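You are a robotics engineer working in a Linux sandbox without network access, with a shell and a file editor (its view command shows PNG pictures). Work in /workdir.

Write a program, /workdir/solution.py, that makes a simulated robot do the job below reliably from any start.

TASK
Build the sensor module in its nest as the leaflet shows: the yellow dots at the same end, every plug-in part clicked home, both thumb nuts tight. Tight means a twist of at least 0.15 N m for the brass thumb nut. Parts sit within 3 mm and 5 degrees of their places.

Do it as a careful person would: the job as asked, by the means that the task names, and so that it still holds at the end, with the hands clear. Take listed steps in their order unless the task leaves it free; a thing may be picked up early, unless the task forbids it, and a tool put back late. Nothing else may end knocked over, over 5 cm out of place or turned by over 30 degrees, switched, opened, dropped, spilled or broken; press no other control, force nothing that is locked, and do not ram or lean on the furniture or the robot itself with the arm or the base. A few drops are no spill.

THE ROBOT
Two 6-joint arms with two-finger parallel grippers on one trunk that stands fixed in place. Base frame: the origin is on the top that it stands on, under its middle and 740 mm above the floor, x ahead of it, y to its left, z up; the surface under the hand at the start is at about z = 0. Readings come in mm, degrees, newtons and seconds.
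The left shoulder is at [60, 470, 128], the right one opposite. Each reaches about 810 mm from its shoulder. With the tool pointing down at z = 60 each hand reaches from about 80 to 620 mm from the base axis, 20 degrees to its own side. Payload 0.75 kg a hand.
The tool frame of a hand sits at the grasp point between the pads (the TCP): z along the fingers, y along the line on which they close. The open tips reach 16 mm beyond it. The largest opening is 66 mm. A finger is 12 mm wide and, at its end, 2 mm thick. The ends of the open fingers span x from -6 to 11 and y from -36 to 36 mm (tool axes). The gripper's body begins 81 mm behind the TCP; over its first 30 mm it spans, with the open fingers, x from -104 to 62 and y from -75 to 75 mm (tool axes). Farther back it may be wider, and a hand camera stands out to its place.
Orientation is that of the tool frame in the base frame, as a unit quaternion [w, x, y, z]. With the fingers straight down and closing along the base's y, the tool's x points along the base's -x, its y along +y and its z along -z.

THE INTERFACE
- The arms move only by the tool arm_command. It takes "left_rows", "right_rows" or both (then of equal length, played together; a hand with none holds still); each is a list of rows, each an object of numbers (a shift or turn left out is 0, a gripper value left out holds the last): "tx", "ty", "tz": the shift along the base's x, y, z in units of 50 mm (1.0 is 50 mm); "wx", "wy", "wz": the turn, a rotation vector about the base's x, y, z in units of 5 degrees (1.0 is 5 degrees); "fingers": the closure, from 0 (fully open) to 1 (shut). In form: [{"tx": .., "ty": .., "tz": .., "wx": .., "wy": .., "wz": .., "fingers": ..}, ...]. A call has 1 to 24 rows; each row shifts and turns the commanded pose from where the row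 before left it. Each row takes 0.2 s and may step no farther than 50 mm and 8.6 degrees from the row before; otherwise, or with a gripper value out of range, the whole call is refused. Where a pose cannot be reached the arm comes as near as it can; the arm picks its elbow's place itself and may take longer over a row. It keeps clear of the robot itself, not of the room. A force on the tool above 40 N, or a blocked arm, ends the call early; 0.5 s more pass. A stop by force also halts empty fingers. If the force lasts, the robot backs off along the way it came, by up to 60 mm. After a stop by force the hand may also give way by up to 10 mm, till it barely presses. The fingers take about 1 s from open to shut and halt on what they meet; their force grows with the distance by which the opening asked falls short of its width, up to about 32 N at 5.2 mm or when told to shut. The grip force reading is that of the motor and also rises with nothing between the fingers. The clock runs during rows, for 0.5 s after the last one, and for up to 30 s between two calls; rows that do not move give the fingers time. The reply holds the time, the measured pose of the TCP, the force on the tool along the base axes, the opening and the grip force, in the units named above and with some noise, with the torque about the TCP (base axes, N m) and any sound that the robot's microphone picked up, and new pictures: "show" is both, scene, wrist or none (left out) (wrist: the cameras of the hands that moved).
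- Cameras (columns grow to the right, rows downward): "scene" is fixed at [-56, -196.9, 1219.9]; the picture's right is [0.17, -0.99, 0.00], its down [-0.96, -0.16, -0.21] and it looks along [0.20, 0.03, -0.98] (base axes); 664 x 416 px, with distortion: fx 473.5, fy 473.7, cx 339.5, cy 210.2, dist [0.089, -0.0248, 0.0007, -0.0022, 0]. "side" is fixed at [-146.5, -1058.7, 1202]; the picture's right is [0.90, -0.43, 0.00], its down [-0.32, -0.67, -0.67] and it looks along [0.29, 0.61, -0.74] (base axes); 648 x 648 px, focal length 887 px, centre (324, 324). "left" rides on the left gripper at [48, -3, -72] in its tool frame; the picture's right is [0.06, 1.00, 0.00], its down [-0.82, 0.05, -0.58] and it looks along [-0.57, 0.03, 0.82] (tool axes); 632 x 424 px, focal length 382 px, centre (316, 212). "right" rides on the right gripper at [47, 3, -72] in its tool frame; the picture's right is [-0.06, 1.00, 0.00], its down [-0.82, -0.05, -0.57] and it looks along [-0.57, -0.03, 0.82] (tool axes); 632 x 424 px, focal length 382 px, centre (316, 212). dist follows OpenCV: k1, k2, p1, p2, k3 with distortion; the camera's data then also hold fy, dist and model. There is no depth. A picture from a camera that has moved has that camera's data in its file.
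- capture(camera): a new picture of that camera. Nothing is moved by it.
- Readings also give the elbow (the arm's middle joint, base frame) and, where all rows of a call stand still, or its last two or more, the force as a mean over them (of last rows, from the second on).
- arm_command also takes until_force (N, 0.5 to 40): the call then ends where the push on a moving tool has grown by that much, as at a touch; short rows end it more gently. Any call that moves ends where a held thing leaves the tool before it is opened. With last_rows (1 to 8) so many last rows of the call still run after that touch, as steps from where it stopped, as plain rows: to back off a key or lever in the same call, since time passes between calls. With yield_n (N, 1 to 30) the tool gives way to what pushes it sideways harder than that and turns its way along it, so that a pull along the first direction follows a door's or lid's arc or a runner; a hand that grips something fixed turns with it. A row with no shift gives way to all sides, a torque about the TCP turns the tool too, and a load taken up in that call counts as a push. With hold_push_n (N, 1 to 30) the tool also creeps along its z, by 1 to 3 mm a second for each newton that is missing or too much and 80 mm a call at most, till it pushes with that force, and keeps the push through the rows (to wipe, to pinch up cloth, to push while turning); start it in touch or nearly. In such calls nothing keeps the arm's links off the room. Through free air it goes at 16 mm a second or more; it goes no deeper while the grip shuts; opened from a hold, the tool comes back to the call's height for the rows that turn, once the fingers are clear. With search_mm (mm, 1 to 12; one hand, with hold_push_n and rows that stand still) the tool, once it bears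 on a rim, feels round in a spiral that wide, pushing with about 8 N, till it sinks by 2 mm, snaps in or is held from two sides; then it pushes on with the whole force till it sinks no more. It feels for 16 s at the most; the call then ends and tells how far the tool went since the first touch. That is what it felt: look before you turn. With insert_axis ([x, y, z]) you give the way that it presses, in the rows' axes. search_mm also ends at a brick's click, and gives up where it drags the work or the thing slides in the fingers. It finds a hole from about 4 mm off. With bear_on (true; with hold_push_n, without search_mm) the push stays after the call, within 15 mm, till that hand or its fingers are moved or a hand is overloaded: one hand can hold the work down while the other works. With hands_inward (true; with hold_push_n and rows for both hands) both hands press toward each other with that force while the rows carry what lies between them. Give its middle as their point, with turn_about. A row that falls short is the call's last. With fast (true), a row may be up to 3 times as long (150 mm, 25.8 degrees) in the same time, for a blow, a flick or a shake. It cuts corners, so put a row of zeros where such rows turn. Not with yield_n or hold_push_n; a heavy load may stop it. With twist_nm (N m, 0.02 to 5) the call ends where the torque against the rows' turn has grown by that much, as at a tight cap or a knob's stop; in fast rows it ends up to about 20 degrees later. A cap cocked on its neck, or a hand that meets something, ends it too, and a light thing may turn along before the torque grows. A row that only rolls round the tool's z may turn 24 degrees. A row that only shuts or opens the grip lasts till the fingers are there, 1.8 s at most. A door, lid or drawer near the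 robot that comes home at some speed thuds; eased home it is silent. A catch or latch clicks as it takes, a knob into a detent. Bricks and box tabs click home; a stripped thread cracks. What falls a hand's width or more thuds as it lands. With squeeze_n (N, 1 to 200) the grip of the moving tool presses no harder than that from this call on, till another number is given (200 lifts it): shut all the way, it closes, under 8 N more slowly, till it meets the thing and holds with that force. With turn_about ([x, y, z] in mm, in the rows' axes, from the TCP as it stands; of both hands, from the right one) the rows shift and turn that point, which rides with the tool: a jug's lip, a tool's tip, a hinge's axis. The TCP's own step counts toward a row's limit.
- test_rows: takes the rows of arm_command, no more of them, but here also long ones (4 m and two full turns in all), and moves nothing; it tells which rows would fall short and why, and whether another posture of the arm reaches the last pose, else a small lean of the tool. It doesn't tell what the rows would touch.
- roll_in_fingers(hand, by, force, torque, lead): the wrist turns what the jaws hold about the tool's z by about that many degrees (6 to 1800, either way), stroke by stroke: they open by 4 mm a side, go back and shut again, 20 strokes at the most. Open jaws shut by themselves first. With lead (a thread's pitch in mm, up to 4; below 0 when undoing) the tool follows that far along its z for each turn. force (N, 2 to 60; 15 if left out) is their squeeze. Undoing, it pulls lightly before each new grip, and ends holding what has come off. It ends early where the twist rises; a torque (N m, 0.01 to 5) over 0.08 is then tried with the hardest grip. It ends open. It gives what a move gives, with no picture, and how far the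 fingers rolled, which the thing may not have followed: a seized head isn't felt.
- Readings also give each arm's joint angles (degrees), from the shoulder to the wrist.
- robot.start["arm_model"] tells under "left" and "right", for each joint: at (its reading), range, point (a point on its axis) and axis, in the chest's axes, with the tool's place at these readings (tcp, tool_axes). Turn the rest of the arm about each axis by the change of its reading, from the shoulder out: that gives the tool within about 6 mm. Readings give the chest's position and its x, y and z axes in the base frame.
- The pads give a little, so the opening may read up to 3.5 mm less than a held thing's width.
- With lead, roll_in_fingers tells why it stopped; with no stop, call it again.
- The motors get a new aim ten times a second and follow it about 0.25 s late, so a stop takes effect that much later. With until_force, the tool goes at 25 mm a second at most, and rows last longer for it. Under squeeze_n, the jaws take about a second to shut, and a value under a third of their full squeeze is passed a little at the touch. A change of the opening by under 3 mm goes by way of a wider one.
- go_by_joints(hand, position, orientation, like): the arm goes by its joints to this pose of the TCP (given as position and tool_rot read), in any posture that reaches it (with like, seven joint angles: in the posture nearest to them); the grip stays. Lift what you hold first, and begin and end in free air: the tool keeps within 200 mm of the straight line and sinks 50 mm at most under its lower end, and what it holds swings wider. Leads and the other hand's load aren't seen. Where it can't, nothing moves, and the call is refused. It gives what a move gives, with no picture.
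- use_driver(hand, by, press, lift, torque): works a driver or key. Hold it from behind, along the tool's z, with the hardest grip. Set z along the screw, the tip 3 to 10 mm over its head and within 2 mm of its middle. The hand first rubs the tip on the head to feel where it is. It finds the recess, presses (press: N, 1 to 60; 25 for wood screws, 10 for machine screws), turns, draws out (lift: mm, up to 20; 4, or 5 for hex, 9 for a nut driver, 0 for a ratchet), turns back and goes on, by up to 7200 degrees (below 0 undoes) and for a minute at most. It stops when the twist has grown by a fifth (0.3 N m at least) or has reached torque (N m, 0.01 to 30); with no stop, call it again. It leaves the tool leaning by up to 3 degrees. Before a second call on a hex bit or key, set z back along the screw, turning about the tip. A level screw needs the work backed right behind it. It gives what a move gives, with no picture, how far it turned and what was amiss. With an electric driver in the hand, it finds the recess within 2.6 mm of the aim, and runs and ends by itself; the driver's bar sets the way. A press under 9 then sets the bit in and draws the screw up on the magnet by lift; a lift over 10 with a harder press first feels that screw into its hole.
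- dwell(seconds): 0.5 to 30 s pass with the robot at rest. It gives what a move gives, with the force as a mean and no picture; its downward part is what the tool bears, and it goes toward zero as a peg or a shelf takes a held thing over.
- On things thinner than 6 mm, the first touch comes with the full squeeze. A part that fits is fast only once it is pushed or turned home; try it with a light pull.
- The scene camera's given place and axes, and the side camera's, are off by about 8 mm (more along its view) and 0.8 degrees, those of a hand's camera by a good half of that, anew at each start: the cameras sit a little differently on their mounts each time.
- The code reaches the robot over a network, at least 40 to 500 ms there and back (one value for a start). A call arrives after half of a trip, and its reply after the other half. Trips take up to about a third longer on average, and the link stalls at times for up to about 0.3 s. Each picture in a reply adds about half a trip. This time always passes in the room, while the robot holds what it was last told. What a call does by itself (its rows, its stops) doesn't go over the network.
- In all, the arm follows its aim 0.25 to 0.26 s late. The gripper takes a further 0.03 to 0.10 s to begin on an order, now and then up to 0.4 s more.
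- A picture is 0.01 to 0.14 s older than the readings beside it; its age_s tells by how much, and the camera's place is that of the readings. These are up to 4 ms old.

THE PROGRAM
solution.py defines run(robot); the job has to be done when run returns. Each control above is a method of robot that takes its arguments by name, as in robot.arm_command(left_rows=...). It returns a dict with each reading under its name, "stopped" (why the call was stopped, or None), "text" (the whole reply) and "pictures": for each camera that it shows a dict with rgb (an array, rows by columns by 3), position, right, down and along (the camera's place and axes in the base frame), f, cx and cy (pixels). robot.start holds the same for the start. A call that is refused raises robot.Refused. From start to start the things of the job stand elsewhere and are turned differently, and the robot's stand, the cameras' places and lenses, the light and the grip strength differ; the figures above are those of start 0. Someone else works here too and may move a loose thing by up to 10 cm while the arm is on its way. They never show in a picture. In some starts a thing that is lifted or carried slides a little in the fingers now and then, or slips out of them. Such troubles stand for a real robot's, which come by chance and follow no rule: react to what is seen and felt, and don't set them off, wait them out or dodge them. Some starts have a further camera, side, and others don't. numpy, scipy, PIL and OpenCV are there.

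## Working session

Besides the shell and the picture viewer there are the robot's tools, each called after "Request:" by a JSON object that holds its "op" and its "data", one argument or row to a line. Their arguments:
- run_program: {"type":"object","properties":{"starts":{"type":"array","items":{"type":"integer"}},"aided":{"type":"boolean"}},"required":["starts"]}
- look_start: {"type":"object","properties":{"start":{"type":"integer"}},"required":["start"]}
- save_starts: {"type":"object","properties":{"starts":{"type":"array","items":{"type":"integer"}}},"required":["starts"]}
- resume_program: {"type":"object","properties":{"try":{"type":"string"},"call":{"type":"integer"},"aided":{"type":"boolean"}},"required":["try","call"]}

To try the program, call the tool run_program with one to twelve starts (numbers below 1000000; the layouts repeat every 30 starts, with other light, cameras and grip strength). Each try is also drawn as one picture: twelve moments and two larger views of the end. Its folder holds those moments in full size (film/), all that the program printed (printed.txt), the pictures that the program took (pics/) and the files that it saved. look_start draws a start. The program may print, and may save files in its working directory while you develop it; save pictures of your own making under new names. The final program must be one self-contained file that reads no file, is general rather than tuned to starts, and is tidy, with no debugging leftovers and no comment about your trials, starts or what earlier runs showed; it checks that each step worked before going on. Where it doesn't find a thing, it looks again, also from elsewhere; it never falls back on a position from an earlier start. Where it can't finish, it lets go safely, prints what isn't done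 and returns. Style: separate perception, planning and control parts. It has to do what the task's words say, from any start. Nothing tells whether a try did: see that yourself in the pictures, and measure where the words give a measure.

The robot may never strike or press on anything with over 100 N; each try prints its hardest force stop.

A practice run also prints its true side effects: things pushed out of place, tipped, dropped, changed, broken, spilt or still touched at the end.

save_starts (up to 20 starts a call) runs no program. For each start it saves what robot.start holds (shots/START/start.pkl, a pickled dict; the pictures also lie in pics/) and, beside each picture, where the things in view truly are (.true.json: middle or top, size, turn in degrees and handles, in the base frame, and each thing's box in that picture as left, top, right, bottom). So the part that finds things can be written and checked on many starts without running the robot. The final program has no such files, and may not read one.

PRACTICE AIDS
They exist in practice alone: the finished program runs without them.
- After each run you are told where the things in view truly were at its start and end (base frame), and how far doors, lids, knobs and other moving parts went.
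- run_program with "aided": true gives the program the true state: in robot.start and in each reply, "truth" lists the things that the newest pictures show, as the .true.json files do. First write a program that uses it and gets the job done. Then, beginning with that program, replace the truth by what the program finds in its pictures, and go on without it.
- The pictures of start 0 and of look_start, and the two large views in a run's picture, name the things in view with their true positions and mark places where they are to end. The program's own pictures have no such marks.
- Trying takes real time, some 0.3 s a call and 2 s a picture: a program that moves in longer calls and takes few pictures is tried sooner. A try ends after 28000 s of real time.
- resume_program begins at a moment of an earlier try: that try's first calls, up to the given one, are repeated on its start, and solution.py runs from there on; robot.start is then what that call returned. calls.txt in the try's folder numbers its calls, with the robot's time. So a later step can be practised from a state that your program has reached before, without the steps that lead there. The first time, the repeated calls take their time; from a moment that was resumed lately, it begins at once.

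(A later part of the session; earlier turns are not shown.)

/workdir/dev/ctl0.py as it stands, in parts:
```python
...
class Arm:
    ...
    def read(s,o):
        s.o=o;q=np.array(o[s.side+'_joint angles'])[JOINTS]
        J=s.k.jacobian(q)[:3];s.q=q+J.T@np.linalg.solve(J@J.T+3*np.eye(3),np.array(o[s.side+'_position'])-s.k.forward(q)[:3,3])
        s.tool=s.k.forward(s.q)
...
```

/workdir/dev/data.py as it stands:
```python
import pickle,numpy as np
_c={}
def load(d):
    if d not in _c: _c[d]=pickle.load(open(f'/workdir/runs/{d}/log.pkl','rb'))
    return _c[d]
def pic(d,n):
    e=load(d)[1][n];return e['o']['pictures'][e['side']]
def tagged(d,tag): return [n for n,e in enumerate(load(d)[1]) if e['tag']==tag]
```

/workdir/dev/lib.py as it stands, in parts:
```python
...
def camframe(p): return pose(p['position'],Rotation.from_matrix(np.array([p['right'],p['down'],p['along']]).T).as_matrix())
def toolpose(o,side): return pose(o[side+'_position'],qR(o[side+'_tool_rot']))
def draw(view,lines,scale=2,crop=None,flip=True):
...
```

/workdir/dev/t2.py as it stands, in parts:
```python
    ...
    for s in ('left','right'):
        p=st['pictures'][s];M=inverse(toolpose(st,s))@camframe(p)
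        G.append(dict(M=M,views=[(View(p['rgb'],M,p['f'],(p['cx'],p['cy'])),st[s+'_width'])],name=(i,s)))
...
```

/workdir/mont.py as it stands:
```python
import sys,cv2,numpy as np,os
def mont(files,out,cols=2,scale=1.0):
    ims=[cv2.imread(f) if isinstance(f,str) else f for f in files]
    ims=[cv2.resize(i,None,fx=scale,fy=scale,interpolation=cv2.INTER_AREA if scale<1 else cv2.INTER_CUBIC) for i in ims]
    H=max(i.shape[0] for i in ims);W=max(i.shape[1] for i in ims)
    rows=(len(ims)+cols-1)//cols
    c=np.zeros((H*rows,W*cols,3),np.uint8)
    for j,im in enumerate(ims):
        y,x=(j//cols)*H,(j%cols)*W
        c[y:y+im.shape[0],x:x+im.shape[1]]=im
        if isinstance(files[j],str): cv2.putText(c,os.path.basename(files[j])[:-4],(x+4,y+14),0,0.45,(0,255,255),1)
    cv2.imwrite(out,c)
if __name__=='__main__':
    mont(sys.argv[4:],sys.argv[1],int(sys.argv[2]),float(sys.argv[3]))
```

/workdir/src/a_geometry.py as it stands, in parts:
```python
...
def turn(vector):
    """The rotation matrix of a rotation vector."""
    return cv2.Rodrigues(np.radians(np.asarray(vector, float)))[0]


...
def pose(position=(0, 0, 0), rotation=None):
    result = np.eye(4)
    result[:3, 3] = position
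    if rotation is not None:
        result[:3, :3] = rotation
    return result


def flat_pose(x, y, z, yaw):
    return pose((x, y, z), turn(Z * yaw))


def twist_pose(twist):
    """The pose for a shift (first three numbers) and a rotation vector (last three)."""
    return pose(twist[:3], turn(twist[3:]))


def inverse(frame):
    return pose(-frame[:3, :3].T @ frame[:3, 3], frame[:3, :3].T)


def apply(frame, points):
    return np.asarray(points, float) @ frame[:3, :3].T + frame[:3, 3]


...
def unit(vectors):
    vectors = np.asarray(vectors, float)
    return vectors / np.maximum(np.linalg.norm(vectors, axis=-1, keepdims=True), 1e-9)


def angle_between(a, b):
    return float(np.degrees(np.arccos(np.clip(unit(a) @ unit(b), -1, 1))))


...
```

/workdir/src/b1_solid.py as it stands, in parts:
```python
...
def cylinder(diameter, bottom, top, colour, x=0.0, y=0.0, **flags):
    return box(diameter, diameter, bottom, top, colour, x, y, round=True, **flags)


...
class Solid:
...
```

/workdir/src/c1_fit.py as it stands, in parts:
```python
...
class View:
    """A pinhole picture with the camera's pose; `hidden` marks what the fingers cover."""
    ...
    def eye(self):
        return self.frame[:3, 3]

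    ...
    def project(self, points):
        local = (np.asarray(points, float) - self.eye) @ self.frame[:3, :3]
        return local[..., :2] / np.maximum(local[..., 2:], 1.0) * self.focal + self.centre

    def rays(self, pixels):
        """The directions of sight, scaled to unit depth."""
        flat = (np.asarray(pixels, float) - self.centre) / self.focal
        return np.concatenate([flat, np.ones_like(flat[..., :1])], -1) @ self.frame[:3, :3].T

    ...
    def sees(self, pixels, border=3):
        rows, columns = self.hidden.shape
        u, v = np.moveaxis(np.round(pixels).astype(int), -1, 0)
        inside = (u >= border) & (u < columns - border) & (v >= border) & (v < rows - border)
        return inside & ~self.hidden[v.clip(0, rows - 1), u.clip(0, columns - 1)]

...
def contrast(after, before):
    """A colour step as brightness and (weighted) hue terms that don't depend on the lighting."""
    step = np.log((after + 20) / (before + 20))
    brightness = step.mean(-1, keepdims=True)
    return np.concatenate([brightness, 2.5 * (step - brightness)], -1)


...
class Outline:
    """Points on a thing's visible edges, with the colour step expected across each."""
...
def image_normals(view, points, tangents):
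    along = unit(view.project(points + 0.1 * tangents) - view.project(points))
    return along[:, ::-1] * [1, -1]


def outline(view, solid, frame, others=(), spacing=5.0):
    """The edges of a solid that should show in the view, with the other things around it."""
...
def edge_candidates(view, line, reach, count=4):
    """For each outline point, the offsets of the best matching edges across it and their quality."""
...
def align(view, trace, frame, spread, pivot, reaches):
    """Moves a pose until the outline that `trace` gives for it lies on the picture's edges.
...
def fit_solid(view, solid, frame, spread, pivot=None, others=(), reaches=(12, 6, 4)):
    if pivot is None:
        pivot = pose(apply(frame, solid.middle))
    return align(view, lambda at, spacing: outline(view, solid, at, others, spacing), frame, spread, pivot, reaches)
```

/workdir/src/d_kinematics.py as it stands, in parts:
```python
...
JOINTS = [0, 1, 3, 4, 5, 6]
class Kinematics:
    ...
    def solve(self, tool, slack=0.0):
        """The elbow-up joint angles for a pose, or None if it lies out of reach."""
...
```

View /workdir/pics/a.png

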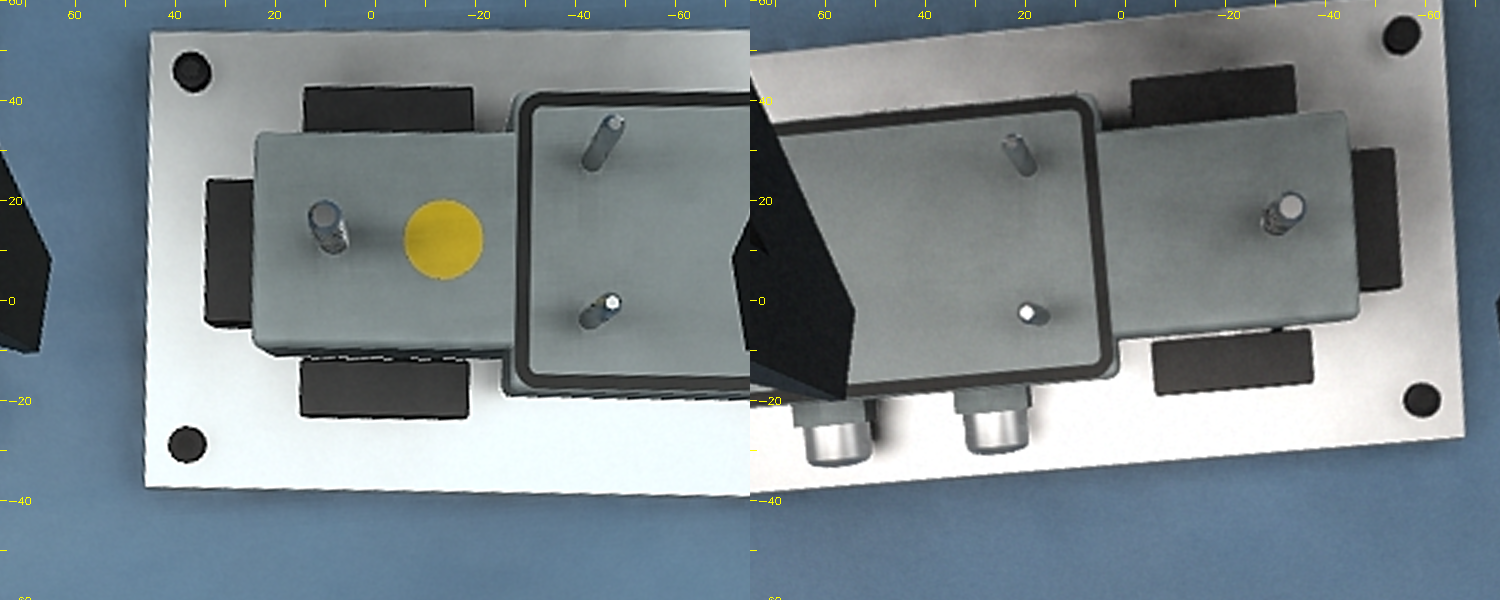

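View /workdir/pics/b.png

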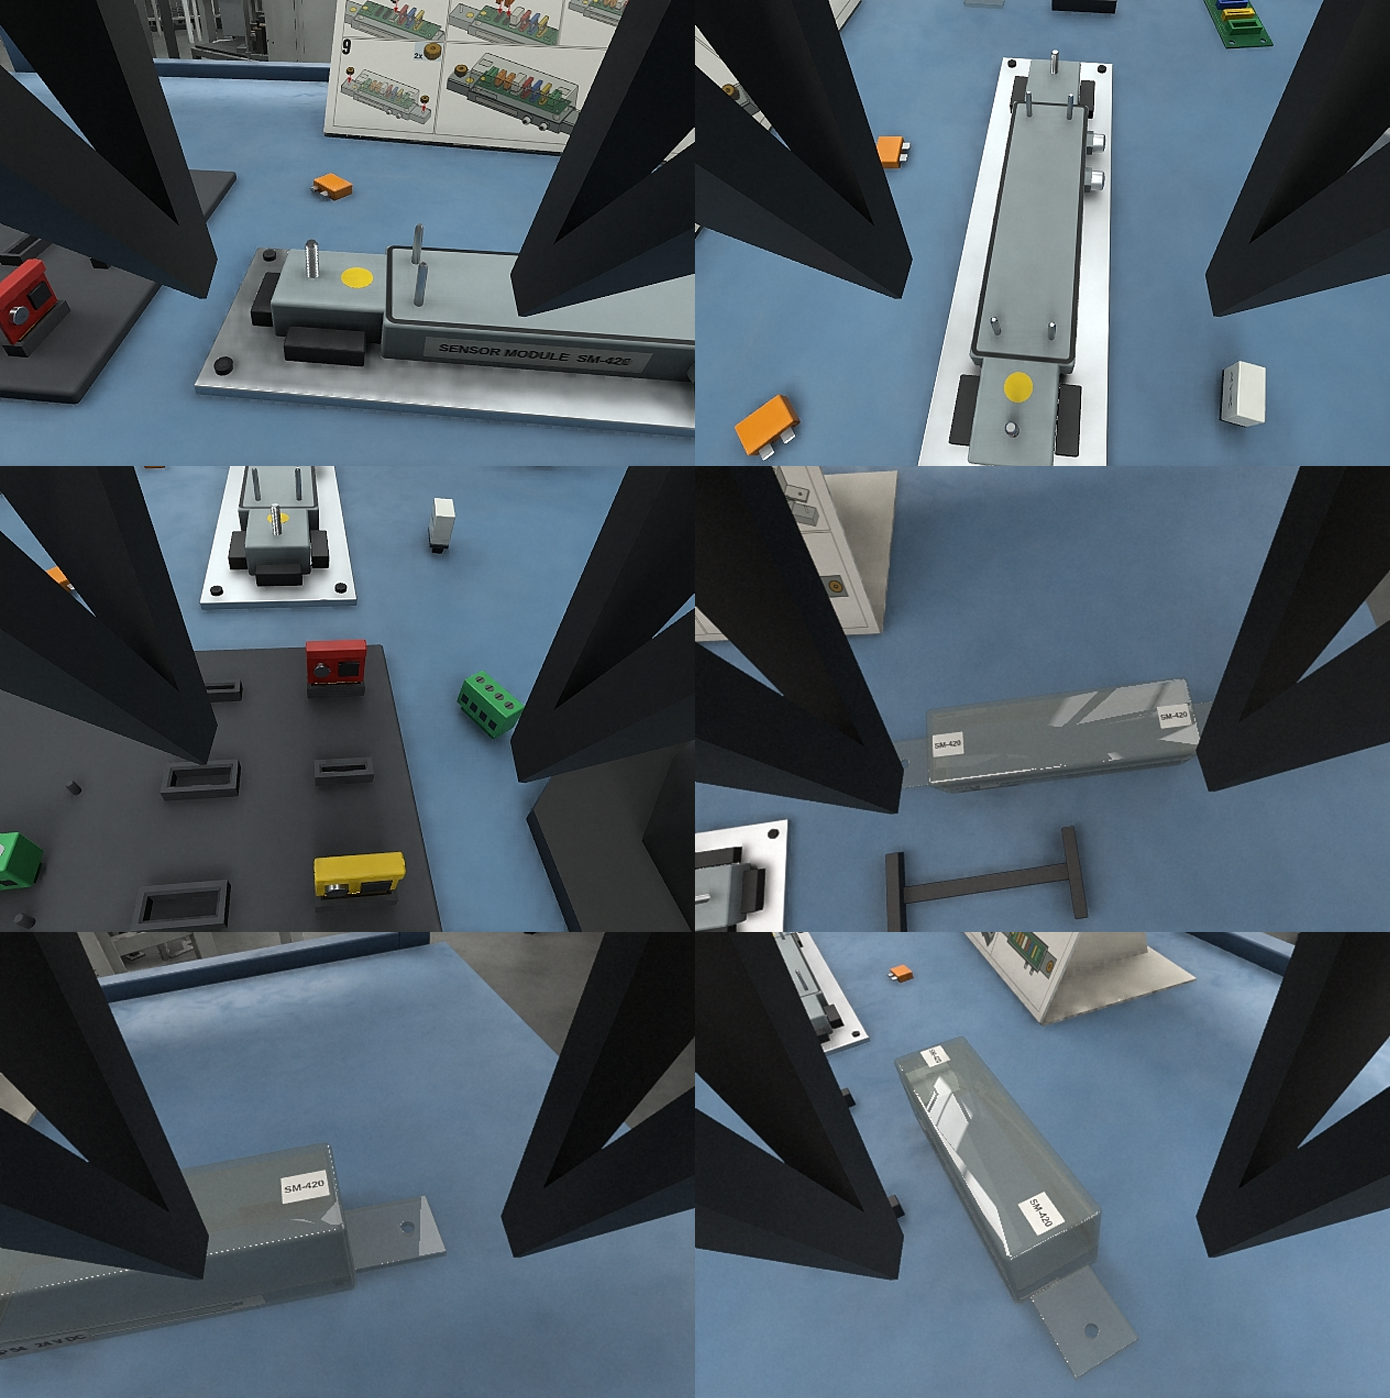

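```bash
cd /workdir; cat >> src/c1_fit.py <<'E'


def search(view, line, reach, turns=(0,)):
    """The swing about the eye that brings an outline, up to `reach` pixels off, onto the picture."""
    if len(line.points) < 8:
        return np.eye(4)
    shrink = 3
    span = reach // shrink + 1
    small = cv2.resize(view.smooth, None, fx=1 / shrink, fy=1 / shrink, interpolation=cv2.INTER_AREA)
    small = contrast(cv2.GaussianBlur(small, (0, 0), 0.8), 0.0)
    slopes = 3 * np.concatenate(np.gradient(small, axis=(1, 0)), 2)
    slopes[cv2.resize(view.hidden.astype(np.uint8), slopes.shape[1::-1]) > 0] = 0
    pad = 2 * span + 20
    slopes = np.pad(slopes, ((pad, pad), (pad, pad), (0, 0)))
    chosen = slice(None, None, len(line.points) // 250 + 1)
    steps = line.steps[chosen] / (line.steps[chosen] ** 2).sum(1, keepdims=True)
    middle = line.pixels.mean(0)
    best = -1.0, np.zeros(2), 0.0
    for angle in turns:
        spin = turn(Z * angle)[:2, :2]
        cells = np.round(((line.pixels[chosen] - middle) @ spin.T + middle - 1) / shrink).astype(int) + pad
        score = np.zeros((2 * span + 1, 2 * span + 1), np.float32)
        for (u, v), normal, step in zip(cells, line.normals[chosen] @ spin.T, steps):
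            window = slopes[v - span:v + span + 1, u - span:u + span + 1]
            if window.shape[:2] == score.shape:
                score += (window @ np.outer(normal, step).ravel().astype(np.float32)).clip(0, 0.7)
        if score.max() > best[0]:
            best = score.max(), (np.array(np.unravel_index(score.argmax(), score.shape))[::-1] - span) * shrink, angle
    was, now = unit(view.rays(middle)), unit(view.rays(middle + best[1]))
    swing = turn(unit(np.cross(was, now)) * angle_between(was, now)) @ turn(was * best[2])
    return pose(view.eye, swing) @ pose(-view.eye)
E
cat > src/c2_hand.py <<'E'
# =============================================================================
# Perception: the fingers in the hand camera's picture
# =============================================================================

TIP = 16.0
TIP_SPAN = (-1.75, 8.04)
PAD_X = sum(TIP_SPAN) / 2


def finger_corners(width, side, back):
    """The corners of a finger's cross section, `back` mm behind its tip, in the tool frame."""
    far, near = TIP_SPAN[0] - 0.366 * back, TIP_SPAN[1] + 0.2 * back
    inner, outer = width / 2 - 0.12 + 0.102 * back, width / 2 + 2.02 + 0.437 * back
    return np.array([[x, side * y, TIP - back] for x in (far, near) for y in (inner, outer)])


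def finger_outline(view, frame, width):
    points, tangents = [], []
    for side in (1, -1):
        tip, base = finger_corners(width, side, 0), finger_corners(width, side, 50)
        for begin, end, shares in ((base[0], tip[0], np.linspace(0, 0.97, 36)),
                                   (tip[0], tip[2], np.linspace(0.15, 0.85, 10)),
                                   (tip[3], base[3], np.linspace(0.03, 0.7, 30))):
            points.append(begin + shares[:, None] * (end - begin))
            tangents.append(np.tile(side * unit(end - begin), (len(shares), 1)))
    points, tangents = np.concatenate(points), np.concatenate(tangents)
    pixels = view.project(apply(frame, points))
    normals = image_normals(view, apply(frame, points), tangents @ frame[:3, :3].T)
    keep = view.sees(pixels, 6)
    steps = np.tile(contrast(np.array(BENCH, float), np.array([30.0, 32, 36])) * [1, 0.3, 0.3, 0.3], (keep.sum(), 1))
    return Outline(points[keep], pixels[keep], normals[keep], steps, np.zeros(keep.sum(), bool), None)


def fit_mount(view, width, doubt=1.0):
    """The camera's true pose in the tool frame, from the fingers' outline in a view given in that frame."""
    spread = doubt * np.array([4, 3, 4, 0.3, 0.3, 0.3])
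    fit = align(view, lambda at, _: finger_outline(view, at, width), np.eye(4), spread,
                pose(view.eye), (40, 20, 8, 4) if doubt >= 1 else (8, 4))
    fit.frame = inverse(fit.frame) @ view.frame
    return fit


def hide_fingers(view, tool, width, margin=3):
    mask = np.zeros(view.hidden.shape, np.uint8)
    for side in (1, -1):
        near, far = finger_corners(width, side, 0), finger_corners(width, side, 66)
        knuckle = [[x, side * (width / 2 + y), z] for x in (20, 33.5) for y in (5, 34) for z in (-36, -52)]
        for corners in (np.vstack([near, far]), np.vstack([knuckle, far])):
            pixels = view.project(apply(tool, corners)).clip(-5000, 5000)
            cv2.fillConvexPoly(mask, cv2.convexHull(np.round(pixels).astype(np.int32)), 1)
    view.hidden = cv2.dilate(mask, np.ones((2 * margin + 1, 2 * margin + 1), np.uint8)) > 0
E
cat > dev/bundle.py <<'E'
from lib import *
_m={}
def mount(d,side):
    if (d,side) not in _m:
        st,log=load(d);best=None
        for o in [st]+[e['o'] for e in log if e['side']==side and e['tag']][:12:2]:
            if side not in o.get('pictures',{}): continue
            p=o['pictures'][side];M=inverse(toolpose(o,side))@camframe(p)
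            f=fit_mount(View(p['rgb'],M,p['f'],(p['cx'],p['cy'])),o[side+'_width'])
            if best is None or f.support>best[0].support: best=(f,M)
        _m[d,side]=(best[0].frame,best[1])
    return _m[d,side]
def view(d,n):
    e=load(d)[1][n];s=e['side'];p=pic(d,n);M,M0=mount(d,s)
    tool=camframe(p)@inverse(M0);v=View(p['rgb'],tool@M,p['f'],(p['cx'],p['cy']));hide_fingers(v,tool,e['o'][s+'_width']);v.tool=tool;v.q=np.array(e['o'][s+'_joint angles'])[JOINTS];v.side=s;v.d=d;v.n=n
    return v
def locate(v,solid,frame,others=(),reach=70,turns=(-8,-6,-4,-2,0,2,4,6,8),sp=(15,15,15,5,5,5)):
    frame=search(v,outline(v,solid,frame,others,7),reach,turns)@frame
    return fit_solid(v,solid,frame,sp,others=others,reaches=(14,8,5,4))
def bundle(make,th,free,obs,reaches=(10,8,6,5,4,4,3,3),sp=(15,15,15,5,5,5),prior=2.0):
    """obs: list of [view, frame]"""
    th=dict(th);th0=dict(th);sp=np.array(sp,float)
    for reach in reaches:
        S=Solid(make(**th));Sk=[Solid(make(**{**th,k:th[k]+.01})) for k in free]
        H=np.eye(len(free))/prior**2;b=np.array([th0[k]-th[k] for k in free])/prior**2;keep=[];rs=[]
        for ob in obs:
            v,F=ob[:2];l=outline(v,S,F,ob[2] if len(ob)>2 else (),3)
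            pl,q=edge_candidates(v,l,reach);j=(q*np.exp(-.5*(pl/(reach/2))**2)).argmax(1);r=pl[np.arange(len(j)),j];q=q[np.arange(len(j)),j]
            u=(l.points-S.centre[l.pieces])/S.half[l.pieces];piv=pose(apply(F,S.middle))
            off=lambda F,P:((v.project(apply(F,P))-l.pixels)*l.normals).sum(1)
            A=np.stack([off(piv@twist_pose(.01*e)@inverse(piv)@F,l.points) for e in np.eye(6)],1)/.01
            B=np.stack([off(F,s.centre[l.pieces]+u*s.half[l.pieces]) for s in Sk],1)/.01
            W=q**2/(1+(r/(reach/4))**2)**2*.25;rs.append(np.median(abs(r[q>.3])))
            Haa=A.T*W@A+np.diag(1/sp**2);Hab=A.T*W@B;ba=A.T@(W*r)
            H+=B.T*W@B-Hab.T@np.linalg.solve(Haa,Hab);b+=B.T@(W*r)-Hab.T@np.linalg.solve(Haa,ba);keep.append((Haa,Hab,ba,piv))
        d=np.linalg.solve(H,b)
        for k,x in zip(free,d): th[k]+=x
        for ob,(Haa,Hab,ba,piv) in zip(obs,keep): ob[1]=piv@twist_pose(np.linalg.solve(Haa,ba-Hab@d))@inverse(piv)@ob[1]
    sd=np.sqrt(np.diag(np.linalg.inv(H)))
    print('res',np.round([np.median(rs),max(rs)],2),' '.join(f'{k}={th[k]:.2f}({s:.2f})' for k,s in zip(free,sd)))
    return th
E
cat > dev/t4.py <<'E'
from bundle import *
GREY=(140,152,152);BLACK=(38,38,40)
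def make(pl=344,pw=102,pt=4,bx=163,by=42,bd=8,bh=7,sx=123,sy=28,sl=37,sw=12,st=14,ex=155,el=12,ew=32,top=25,hl=198,hw=58,earl=296,earw=42,dx=-111,dd=16,gl=196,gw=56,gi=2.5,px=83,py=15,pd=4,ph=24,tx=134,td=6.5,tz=21):
    P=[box(pl,pw,0,pt,(200,200,203),gloss=True),box(hl,hw,pt,top,GREY),box(earl,earw,pt,top-.01,GREY),cylinder(dd,top,top+.05,(225,185,35),dx),
       box(gl,gw,top,top+.05,(55,55,55)),box(gl-2*gi,gw-2*gi,top,top+.1,GREY)]
    for a in (-1,1):
        P+=[box(el,ew,pt,st,BLACK,a*ex),cylinder(td,top,top+tz,(70,75,80),a*tx)]
        for b in (-1,1): P+=[cylinder(bd,pt,bh,BLACK,a*bx,b*by),box(sl,sw,pt,st,BLACK,a*sx,b*sy),cylinder(pd,top,top+ph,(75,85,90),a*px,b*py)]
    P+=[box(16,16,7,22,(190,190,190),x,-37,gloss=True,traced=False) for x in (45,76)]
    return P
import inspect
th={k:p.default for k,p in inspect.signature(make).parameters.items()}
S=Solid(make());obs=[]
for d,c in (('009_start7',(260,100,-90)),('006_start5',(260,0,-90))):
    for n in tagged(d,'nest'):
        v=view(d,n);t=time.time();f=locate(v,S,flat_pose(c[0],c[1],0,c[2]));print(n,round(f.support,2),f.count,round(time.time()-t,1),end='; ')
        if f.support>.2 and f.count>150: obs.append([v,f.frame])
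print()
th=bundle(make,th,[k for k in th if k not in('pl',)and k!='px'and k!='py' or k=='pl' and 0],obs)
pickle.dump((th,[(o[0].d,o[0].n,o[1]) for o in obs]),open('nest.pkl','wb'))
S=Solid(make(**th))
mont([draw(o[0],[outline(o[0],S,o[1]).pixels],1.2) for o in obs[:12:2]],'/workdir/pics/a.png',2,1)
E
cd dev; time python3 t4.py
```

```text
75 0.4 1026 0.1; 77 0.5 1531 0.2; 78 0.59 1211 0.1; 80 0.5 1166 0.1; 82 0.55 1329 0.1; 84 0.48 964 0.1; 87 0.45 830 0.1; 90 0.47 1728 0.2; 92 0.58 1122 0.1; 94 0.5 1258 0.1; 96 0.53 1378 0.1; 98 0.42 846 0.1; 33 0.59 782 0.1; 34 0.52 1095 0.1; 35 0.38 855 0.1; 36 0.35 842 0.1; 37 0.39 1785 0.2; 38 0.45 1696 0.2; 39 0.53 1450 0.2; 40 0.42 915 0.1; 41 0.4 979 0.1; 60 0.57 867 0.1; 61 0.5 609 0.1; 62 0.55 281 0.1; 63 0.29 151 0.0; 64 0.33 785 0.1; 65 0.5 1197 0.2; 66 0.54 1265 0.1; 67 0.62 178 0.0; 68 0.59 155 0.0; 
res [0.16 0.55] pw=97.51(0.08) pt=0.77(0.12) bx=162.47(0.07) by=39.34(0.07) bd=7.39(0.09) bh=3.39(0.17) sx=120.71(0.08) sy=27.32(0.05) sl=33.87(0.12) sw=11.56(0.10) st=10.25(0.12) ex=151.90(0.06) el=10.78(0.10) ew=28.88(0.14) top=22.29(0.12) hl=191.54(0.15) hw=55.76(0.07) earl=291.26(0.16) earw=40.51(0.09) dx=-109.45(0.09) dd=14.48(0.10) gl=191.58(0.15) gw=55.62(0.07) gi=2.67(0.03) pd=3.32(0.13) ph=21.83(0.42) tx=130.61(0.15) td=5.19(0.19) tz=19.29(0.37)
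real	0m12.261s
user	0m18.673s
sys	0m0.747s
```

View /workdir/pics/a.png

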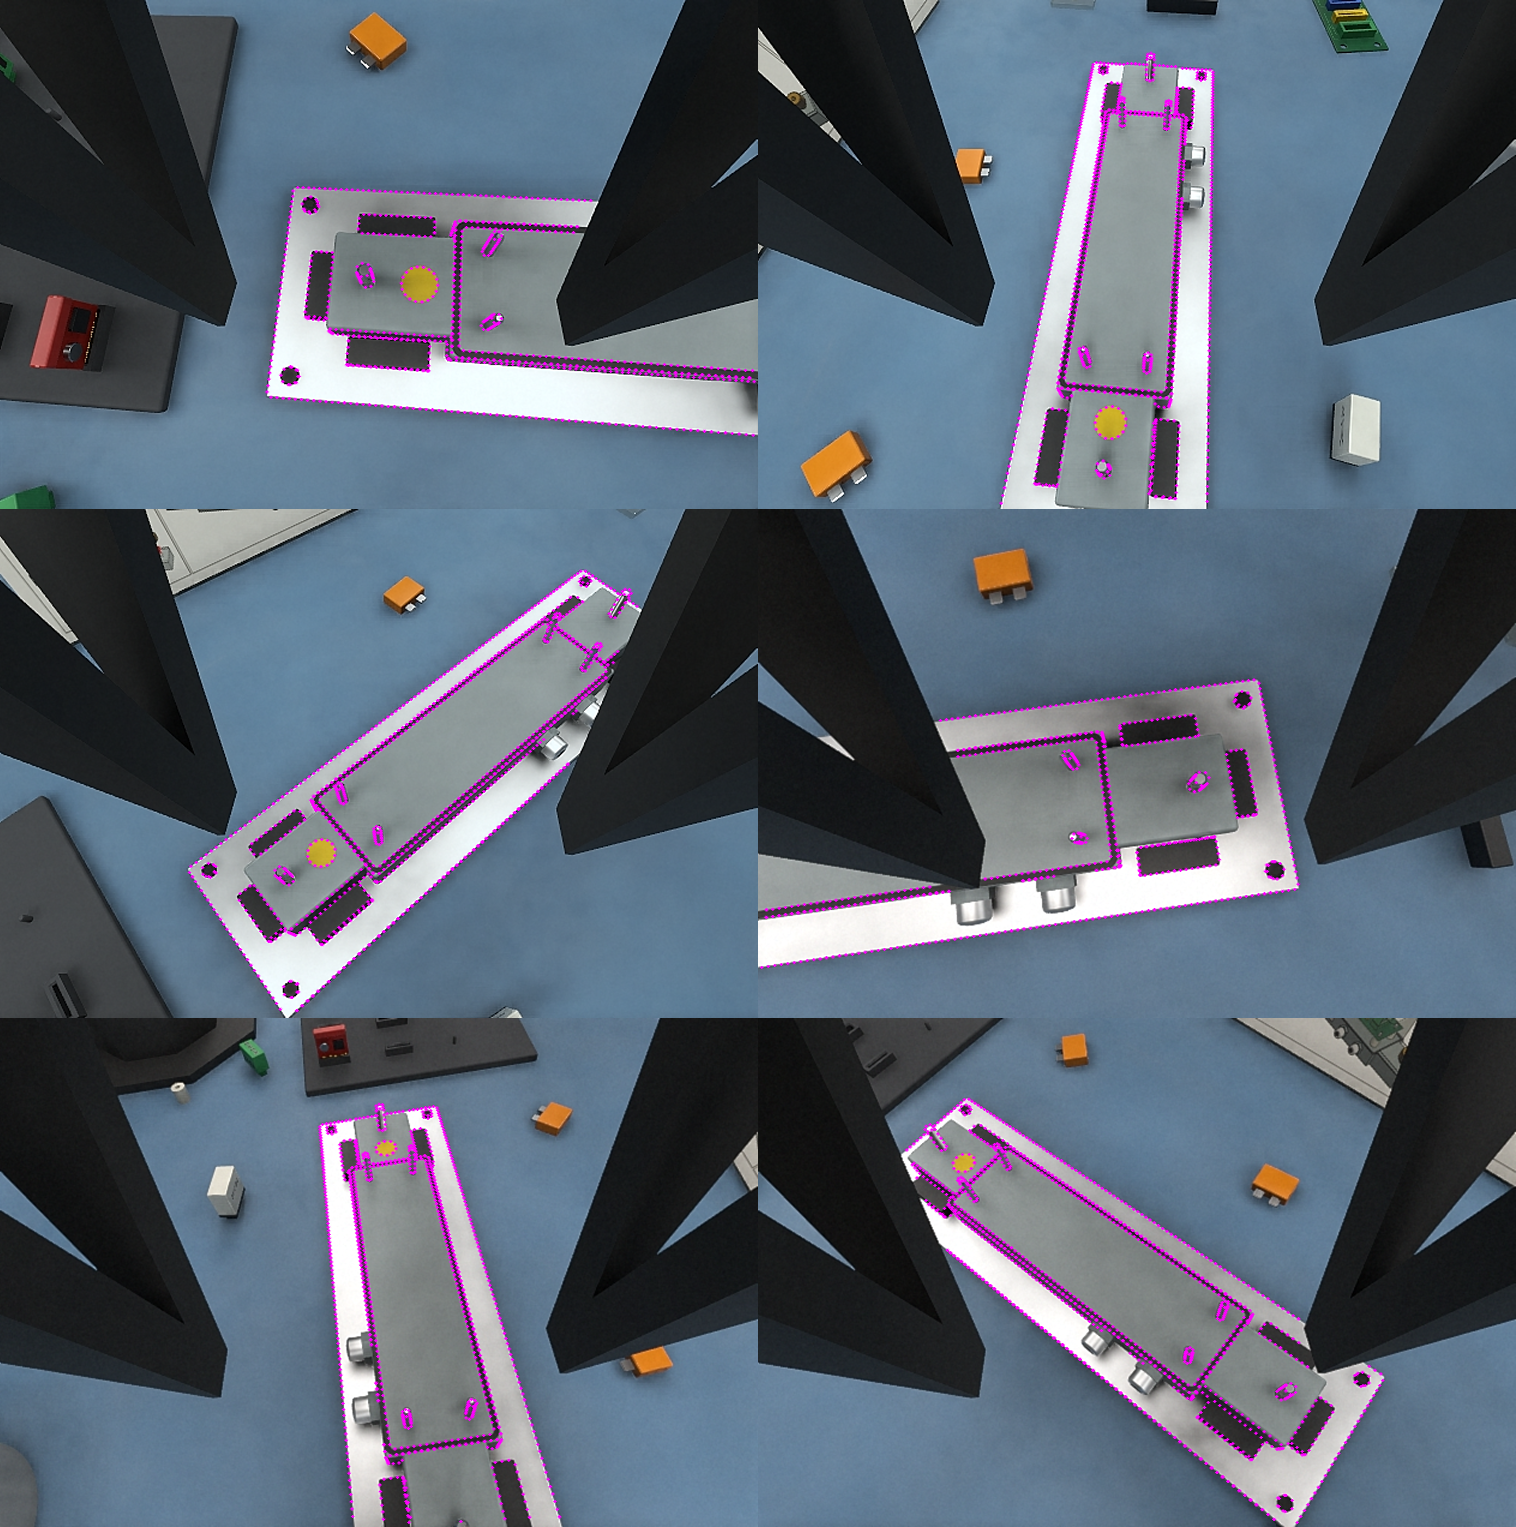

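```bash
cd /workdir; ls; ls src dev runs; wc -l src/* dev/*.py
```

```text
dev
mont.py
pics
runs
shots
solution.py
src
start0
truth.py
dev:
__pycache__
an1.py
an2.py
bundle.py
ctl0.py
data.py
exp_ctl.py
exp_data.py
kin0.py
lib.py
nest.pkl
rect.py
t1.py
t2.py
t3.py
t4.py

runs:
003_start5
004_start5
005_start5
006_start5
007_start36
007_start5
007_start68
008_start5
009_start25
009_start7

src:
a_geometry.py
b1_solid.py
c1_fit.py
c2_hand.py
d_kinematics.py
   88 src/a_geometry.py
  117 src/b1_solid.py
  203 src/c1_fit.py
   51 src/c2_hand.py
   68 src/d_kinematics.py
    8 dev/an1.py
   18 dev/an2.py
   41 dev/bundle.py
   38 dev/ctl0.py
    8 dev/data.py
   30 dev/exp_ctl.py
   42 dev/exp_data.py
   47 dev/kin0.py
   17 dev/lib.py
   13 dev/rect.py
    7 dev/t1.py
   57 dev/t2.py
    6 dev/t3.py
   22 dev/t4.py
  881 total
```

```bash
cd /workdir; cat src/a_geometry.py src/b1_solid.py
```

```text
import itertools
from dataclasses import dataclass, field

import cv2
import numpy as np
from scipy import ndimage
from scipy.optimize import least_squares
from scipy.spatial.transform import Rotation

# =============================================================================
# Geometry: poses are 4 x 4 matrices, lengths are in mm, angles in degrees
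# =============================================================================

X, Y, Z = np.eye(3)


def turn(vector):
    """The rotation matrix of a rotation vector."""
    return cv2.Rodrigues(np.radians(np.asarray(vector, float)))[0]


def turn_vector(matrix):
    return Rotation.from_matrix(matrix).as_rotvec(degrees=True)


def pose(position=(0, 0, 0), rotation=None):
    result = np.eye(4)
    result[:3, 3] = position
    if rotation is not None:
        result[:3, :3] = rotation
    return result


def flat_pose(x, y, z, yaw):
    return pose((x, y, z), turn(Z * yaw))


def twist_pose(twist):
    """The pose for a shift (first three numbers) and a rotation vector (last three)."""
    return pose(twist[:3], turn(twist[3:]))


def inverse(frame):
    return pose(-frame[:3, :3].T @ frame[:3, 3], frame[:3, :3].T)


def apply(frame, points):
    return np.asarray(points, float) @ frame[:3, :3].T + frame[:3, 3]


def shifted(frame, shift):
    return pose(shift) @ frame


def difference(target, frame):
    """Shift and rotation vector, in the outer axes, that lead from frame to target."""
    return np.r_[target[:3, 3] - frame[:3, 3], turn_vector(target[:3, :3] @ frame[:3, :3].T)]


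def stepped(frame, step):
    """The frame after a shift and a turn about its own origin, both in the outer axes."""
    return pose(frame[:3, 3] + step[:3], turn(step[3:]) @ frame[:3, :3])


def norm(vector):
    return float(np.linalg.norm(vector))


def unit(vectors):
    vectors = np.asarray(vectors, float)
    return vectors / np.maximum(np.linalg.norm(vectors, axis=-1, keepdims=True), 1e-9)


def angle_between(a, b):
    return float(np.degrees(np.arccos(np.clip(unit(a) @ unit(b), -1, 1))))


def heading(vector):
    return float(np.degrees(np.arctan2(vector[1], vector[0])))


def wrapped(angle, period=360.0):
    return (angle + period / 2) % period - period / 2


def tool_down(yaw=0.0, pitch=0.0, roll=0.0):
    """A tool orientation: pointing down, then tipped ahead (pitch) and aside (roll), then turned."""
    return turn(Z * yaw) @ turn(Y * -pitch) @ turn(X * roll) @ np.diag([-1.0, 1.0, -1.0])
# =============================================================================
# Shapes: things are unions of boxes and upright cylinders
# =============================================================================

BENCH = (95, 128, 160)


@dataclass
class Piece:
    centre: tuple
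    half: tuple
    colour: tuple
    round: bool = False
    gloss: bool = False
    traced: bool = True


def box(length, width, bottom, top, colour, x=0.0, y=0.0, **flags):
    return Piece((x, y, (bottom + top) / 2), (length / 2, width / 2, (top - bottom) / 2), colour, **flags)


def cylinder(diameter, bottom, top, colour, x=0.0, y=0.0, **flags):
    return box(diameter, diameter, bottom, top, colour, x, y, round=True, **flags)


def moved(pieces, shift):
    return [Piece(tuple(np.add(p.centre, shift)), p.half, p.colour, p.round, p.gloss, p.traced) for p in pieces]


class Solid:
    def __init__(self, pieces):
        self.pieces = pieces
        self.centre = np.array([p.centre for p in pieces], float)
        self.half = np.array([p.half for p in pieces], float)
        self.colour = np.array([p.colour for p in pieces], float)
        self.round = np.array([p.round for p in pieces])
        self.gloss = np.array([p.gloss for p in pieces])
        self.low, self.high = (self.centre - self.half).min(0), (self.centre + self.half).max(0)
        self.middle = (self.low + self.high) / 2

    def cast(self, eye, rays):
        """Depth, piece number and surface normal where rays from the eye enter the solid."""
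        rays = np.where(np.abs(rays) < 1e-9, 1e-9, rays).astype(np.float32)
        start = (eye - self.centre).astype(np.float32)
        middle = -start / rays[:, None]
        span = self.half.astype(np.float32) / np.abs(rays[:, None])
        enter, leave = middle - span, middle + span
        if self.round.any():
            flat = start[self.round, :2].astype(float)
            square = (rays[:, :2].astype(float) ** 2).sum(1, keepdims=True)
            closest = -(rays[:, :2] @ flat.T) / square
            chord = closest ** 2 - ((flat ** 2).sum(1) - self.half[self.round, 0] ** 2) / square
            chord = np.where(chord > 0, np.sqrt(np.abs(chord)), -1.0)
            enter[:, self.round, :2] = (closest - chord)[..., None]
            leave[:, self.round, :2] = (closest + chord)[..., None]
        depth = enter.max(2)
        depth[(depth > leave.min(2)) | (depth < 0)] = np.inf
        piece = depth.argmin(1)
        rows = np.arange(len(rays))
        depth = depth[rows, piece]
        face = enter[rows, piece].argmax(1)
        normal = -np.eye(3)[face] * np.sign(rays)
        mantle = self.round[piece] & (face < 2) & np.isfinite(depth)
        normal[mantle] = unit((start[piece[mantle]] + depth[mantle, None] * rays[mantle]) * [1, 1, 0])
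        return depth, piece, normal

    def edges(self, eye, spacing):
        """Points, directions and piece numbers along the edges, `spacing` radians apart for the eye."""
        points, tangents, numbers = [], [], []
        for number, piece in enumerate(self.pieces):
            if not piece.traced:
                continue
            centre, half = self.centre[number], self.half[number]
            gap = spacing * max(norm(np.maximum(np.abs(eye - centre) - half, 0)), 40.0)
            for where, way in (cylinder_edges if piece.round else box_edges)(eye - centre, half, gap):
                points.append(centre + where)
                tangents.append(np.broadcast_to(way, where.shape))
                numbers.append(np.full(len(where), number))
        return np.concatenate(points), np.concatenate(tangents), np.concatenate(numbers)

    def distance(self, points):
        """How far points lie outside the solid (below zero inside)."""
        offset = np.abs(np.asarray(points)[:, None] - self.centre)
        offset[:, self.round, 0] = np.hypot(offset[:, self.round, 0], offset[:, self.round, 1])
        offset -= self.half
        offset[:, self.round, 1] = -1e3
        return (np.linalg.norm(offset.clip(0), axis=2) + offset.max(2).clip(max=0)).min(1)


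def spaced(half, gap):
    count = int(2 * half / gap + 0.3)
    return (np.arange(count) - (count - 1) / 2) * (2 * half / (count + 0.5))


def box_edges(eye, half, gap):
    facing = np.where(np.abs(eye) > half, np.sign(eye), 0)
    for axis in range(3):
        a, b = (axis + 1) % 3, (axis + 2) % 3
        steps = spaced(half[axis], gap)
        for side_a, side_b in itertools.product((-1, 1), repeat=2):
            thin_twin = any(half[k] < 0.3 and side != facing[k] for k, side in ((a, side_a), (b, side_b)))
            if (facing[a] == side_a or facing[b] == side_b) and not thin_twin:
                where = np.zeros((len(steps), 3))
                where[:, axis], where[:, a], where[:, b] = steps, side_a * half[a], side_b * half[b]
                yield where, np.eye(3)[axis]


def cylinder_edges(eye, half, gap):
    angles = np.linspace(0, 2 * np.pi, max(6, int(2 * np.pi * half[0] / gap)), endpoint=False)
    ring = np.stack([np.cos(angles), np.sin(angles), 0 * angles], 1)
    for end in ((-1, 1) if half[2] > 0.3 else (np.sign(eye[2]),)):
        yield half[0] * ring + end * half[2] * Z, np.cross(Z, ring)
    distance = np.hypot(eye[0], eye[1])
    if distance > half[0]:
        for side in (-1, 1):
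            angle = np.arctan2(eye[1], eye[0]) + side * np.arccos(half[0] / distance)
            yield half[0] * np.array([np.cos(angle), np.sin(angle), 0]) + spaced(half[2], gap)[:, None] * Z, Z
```

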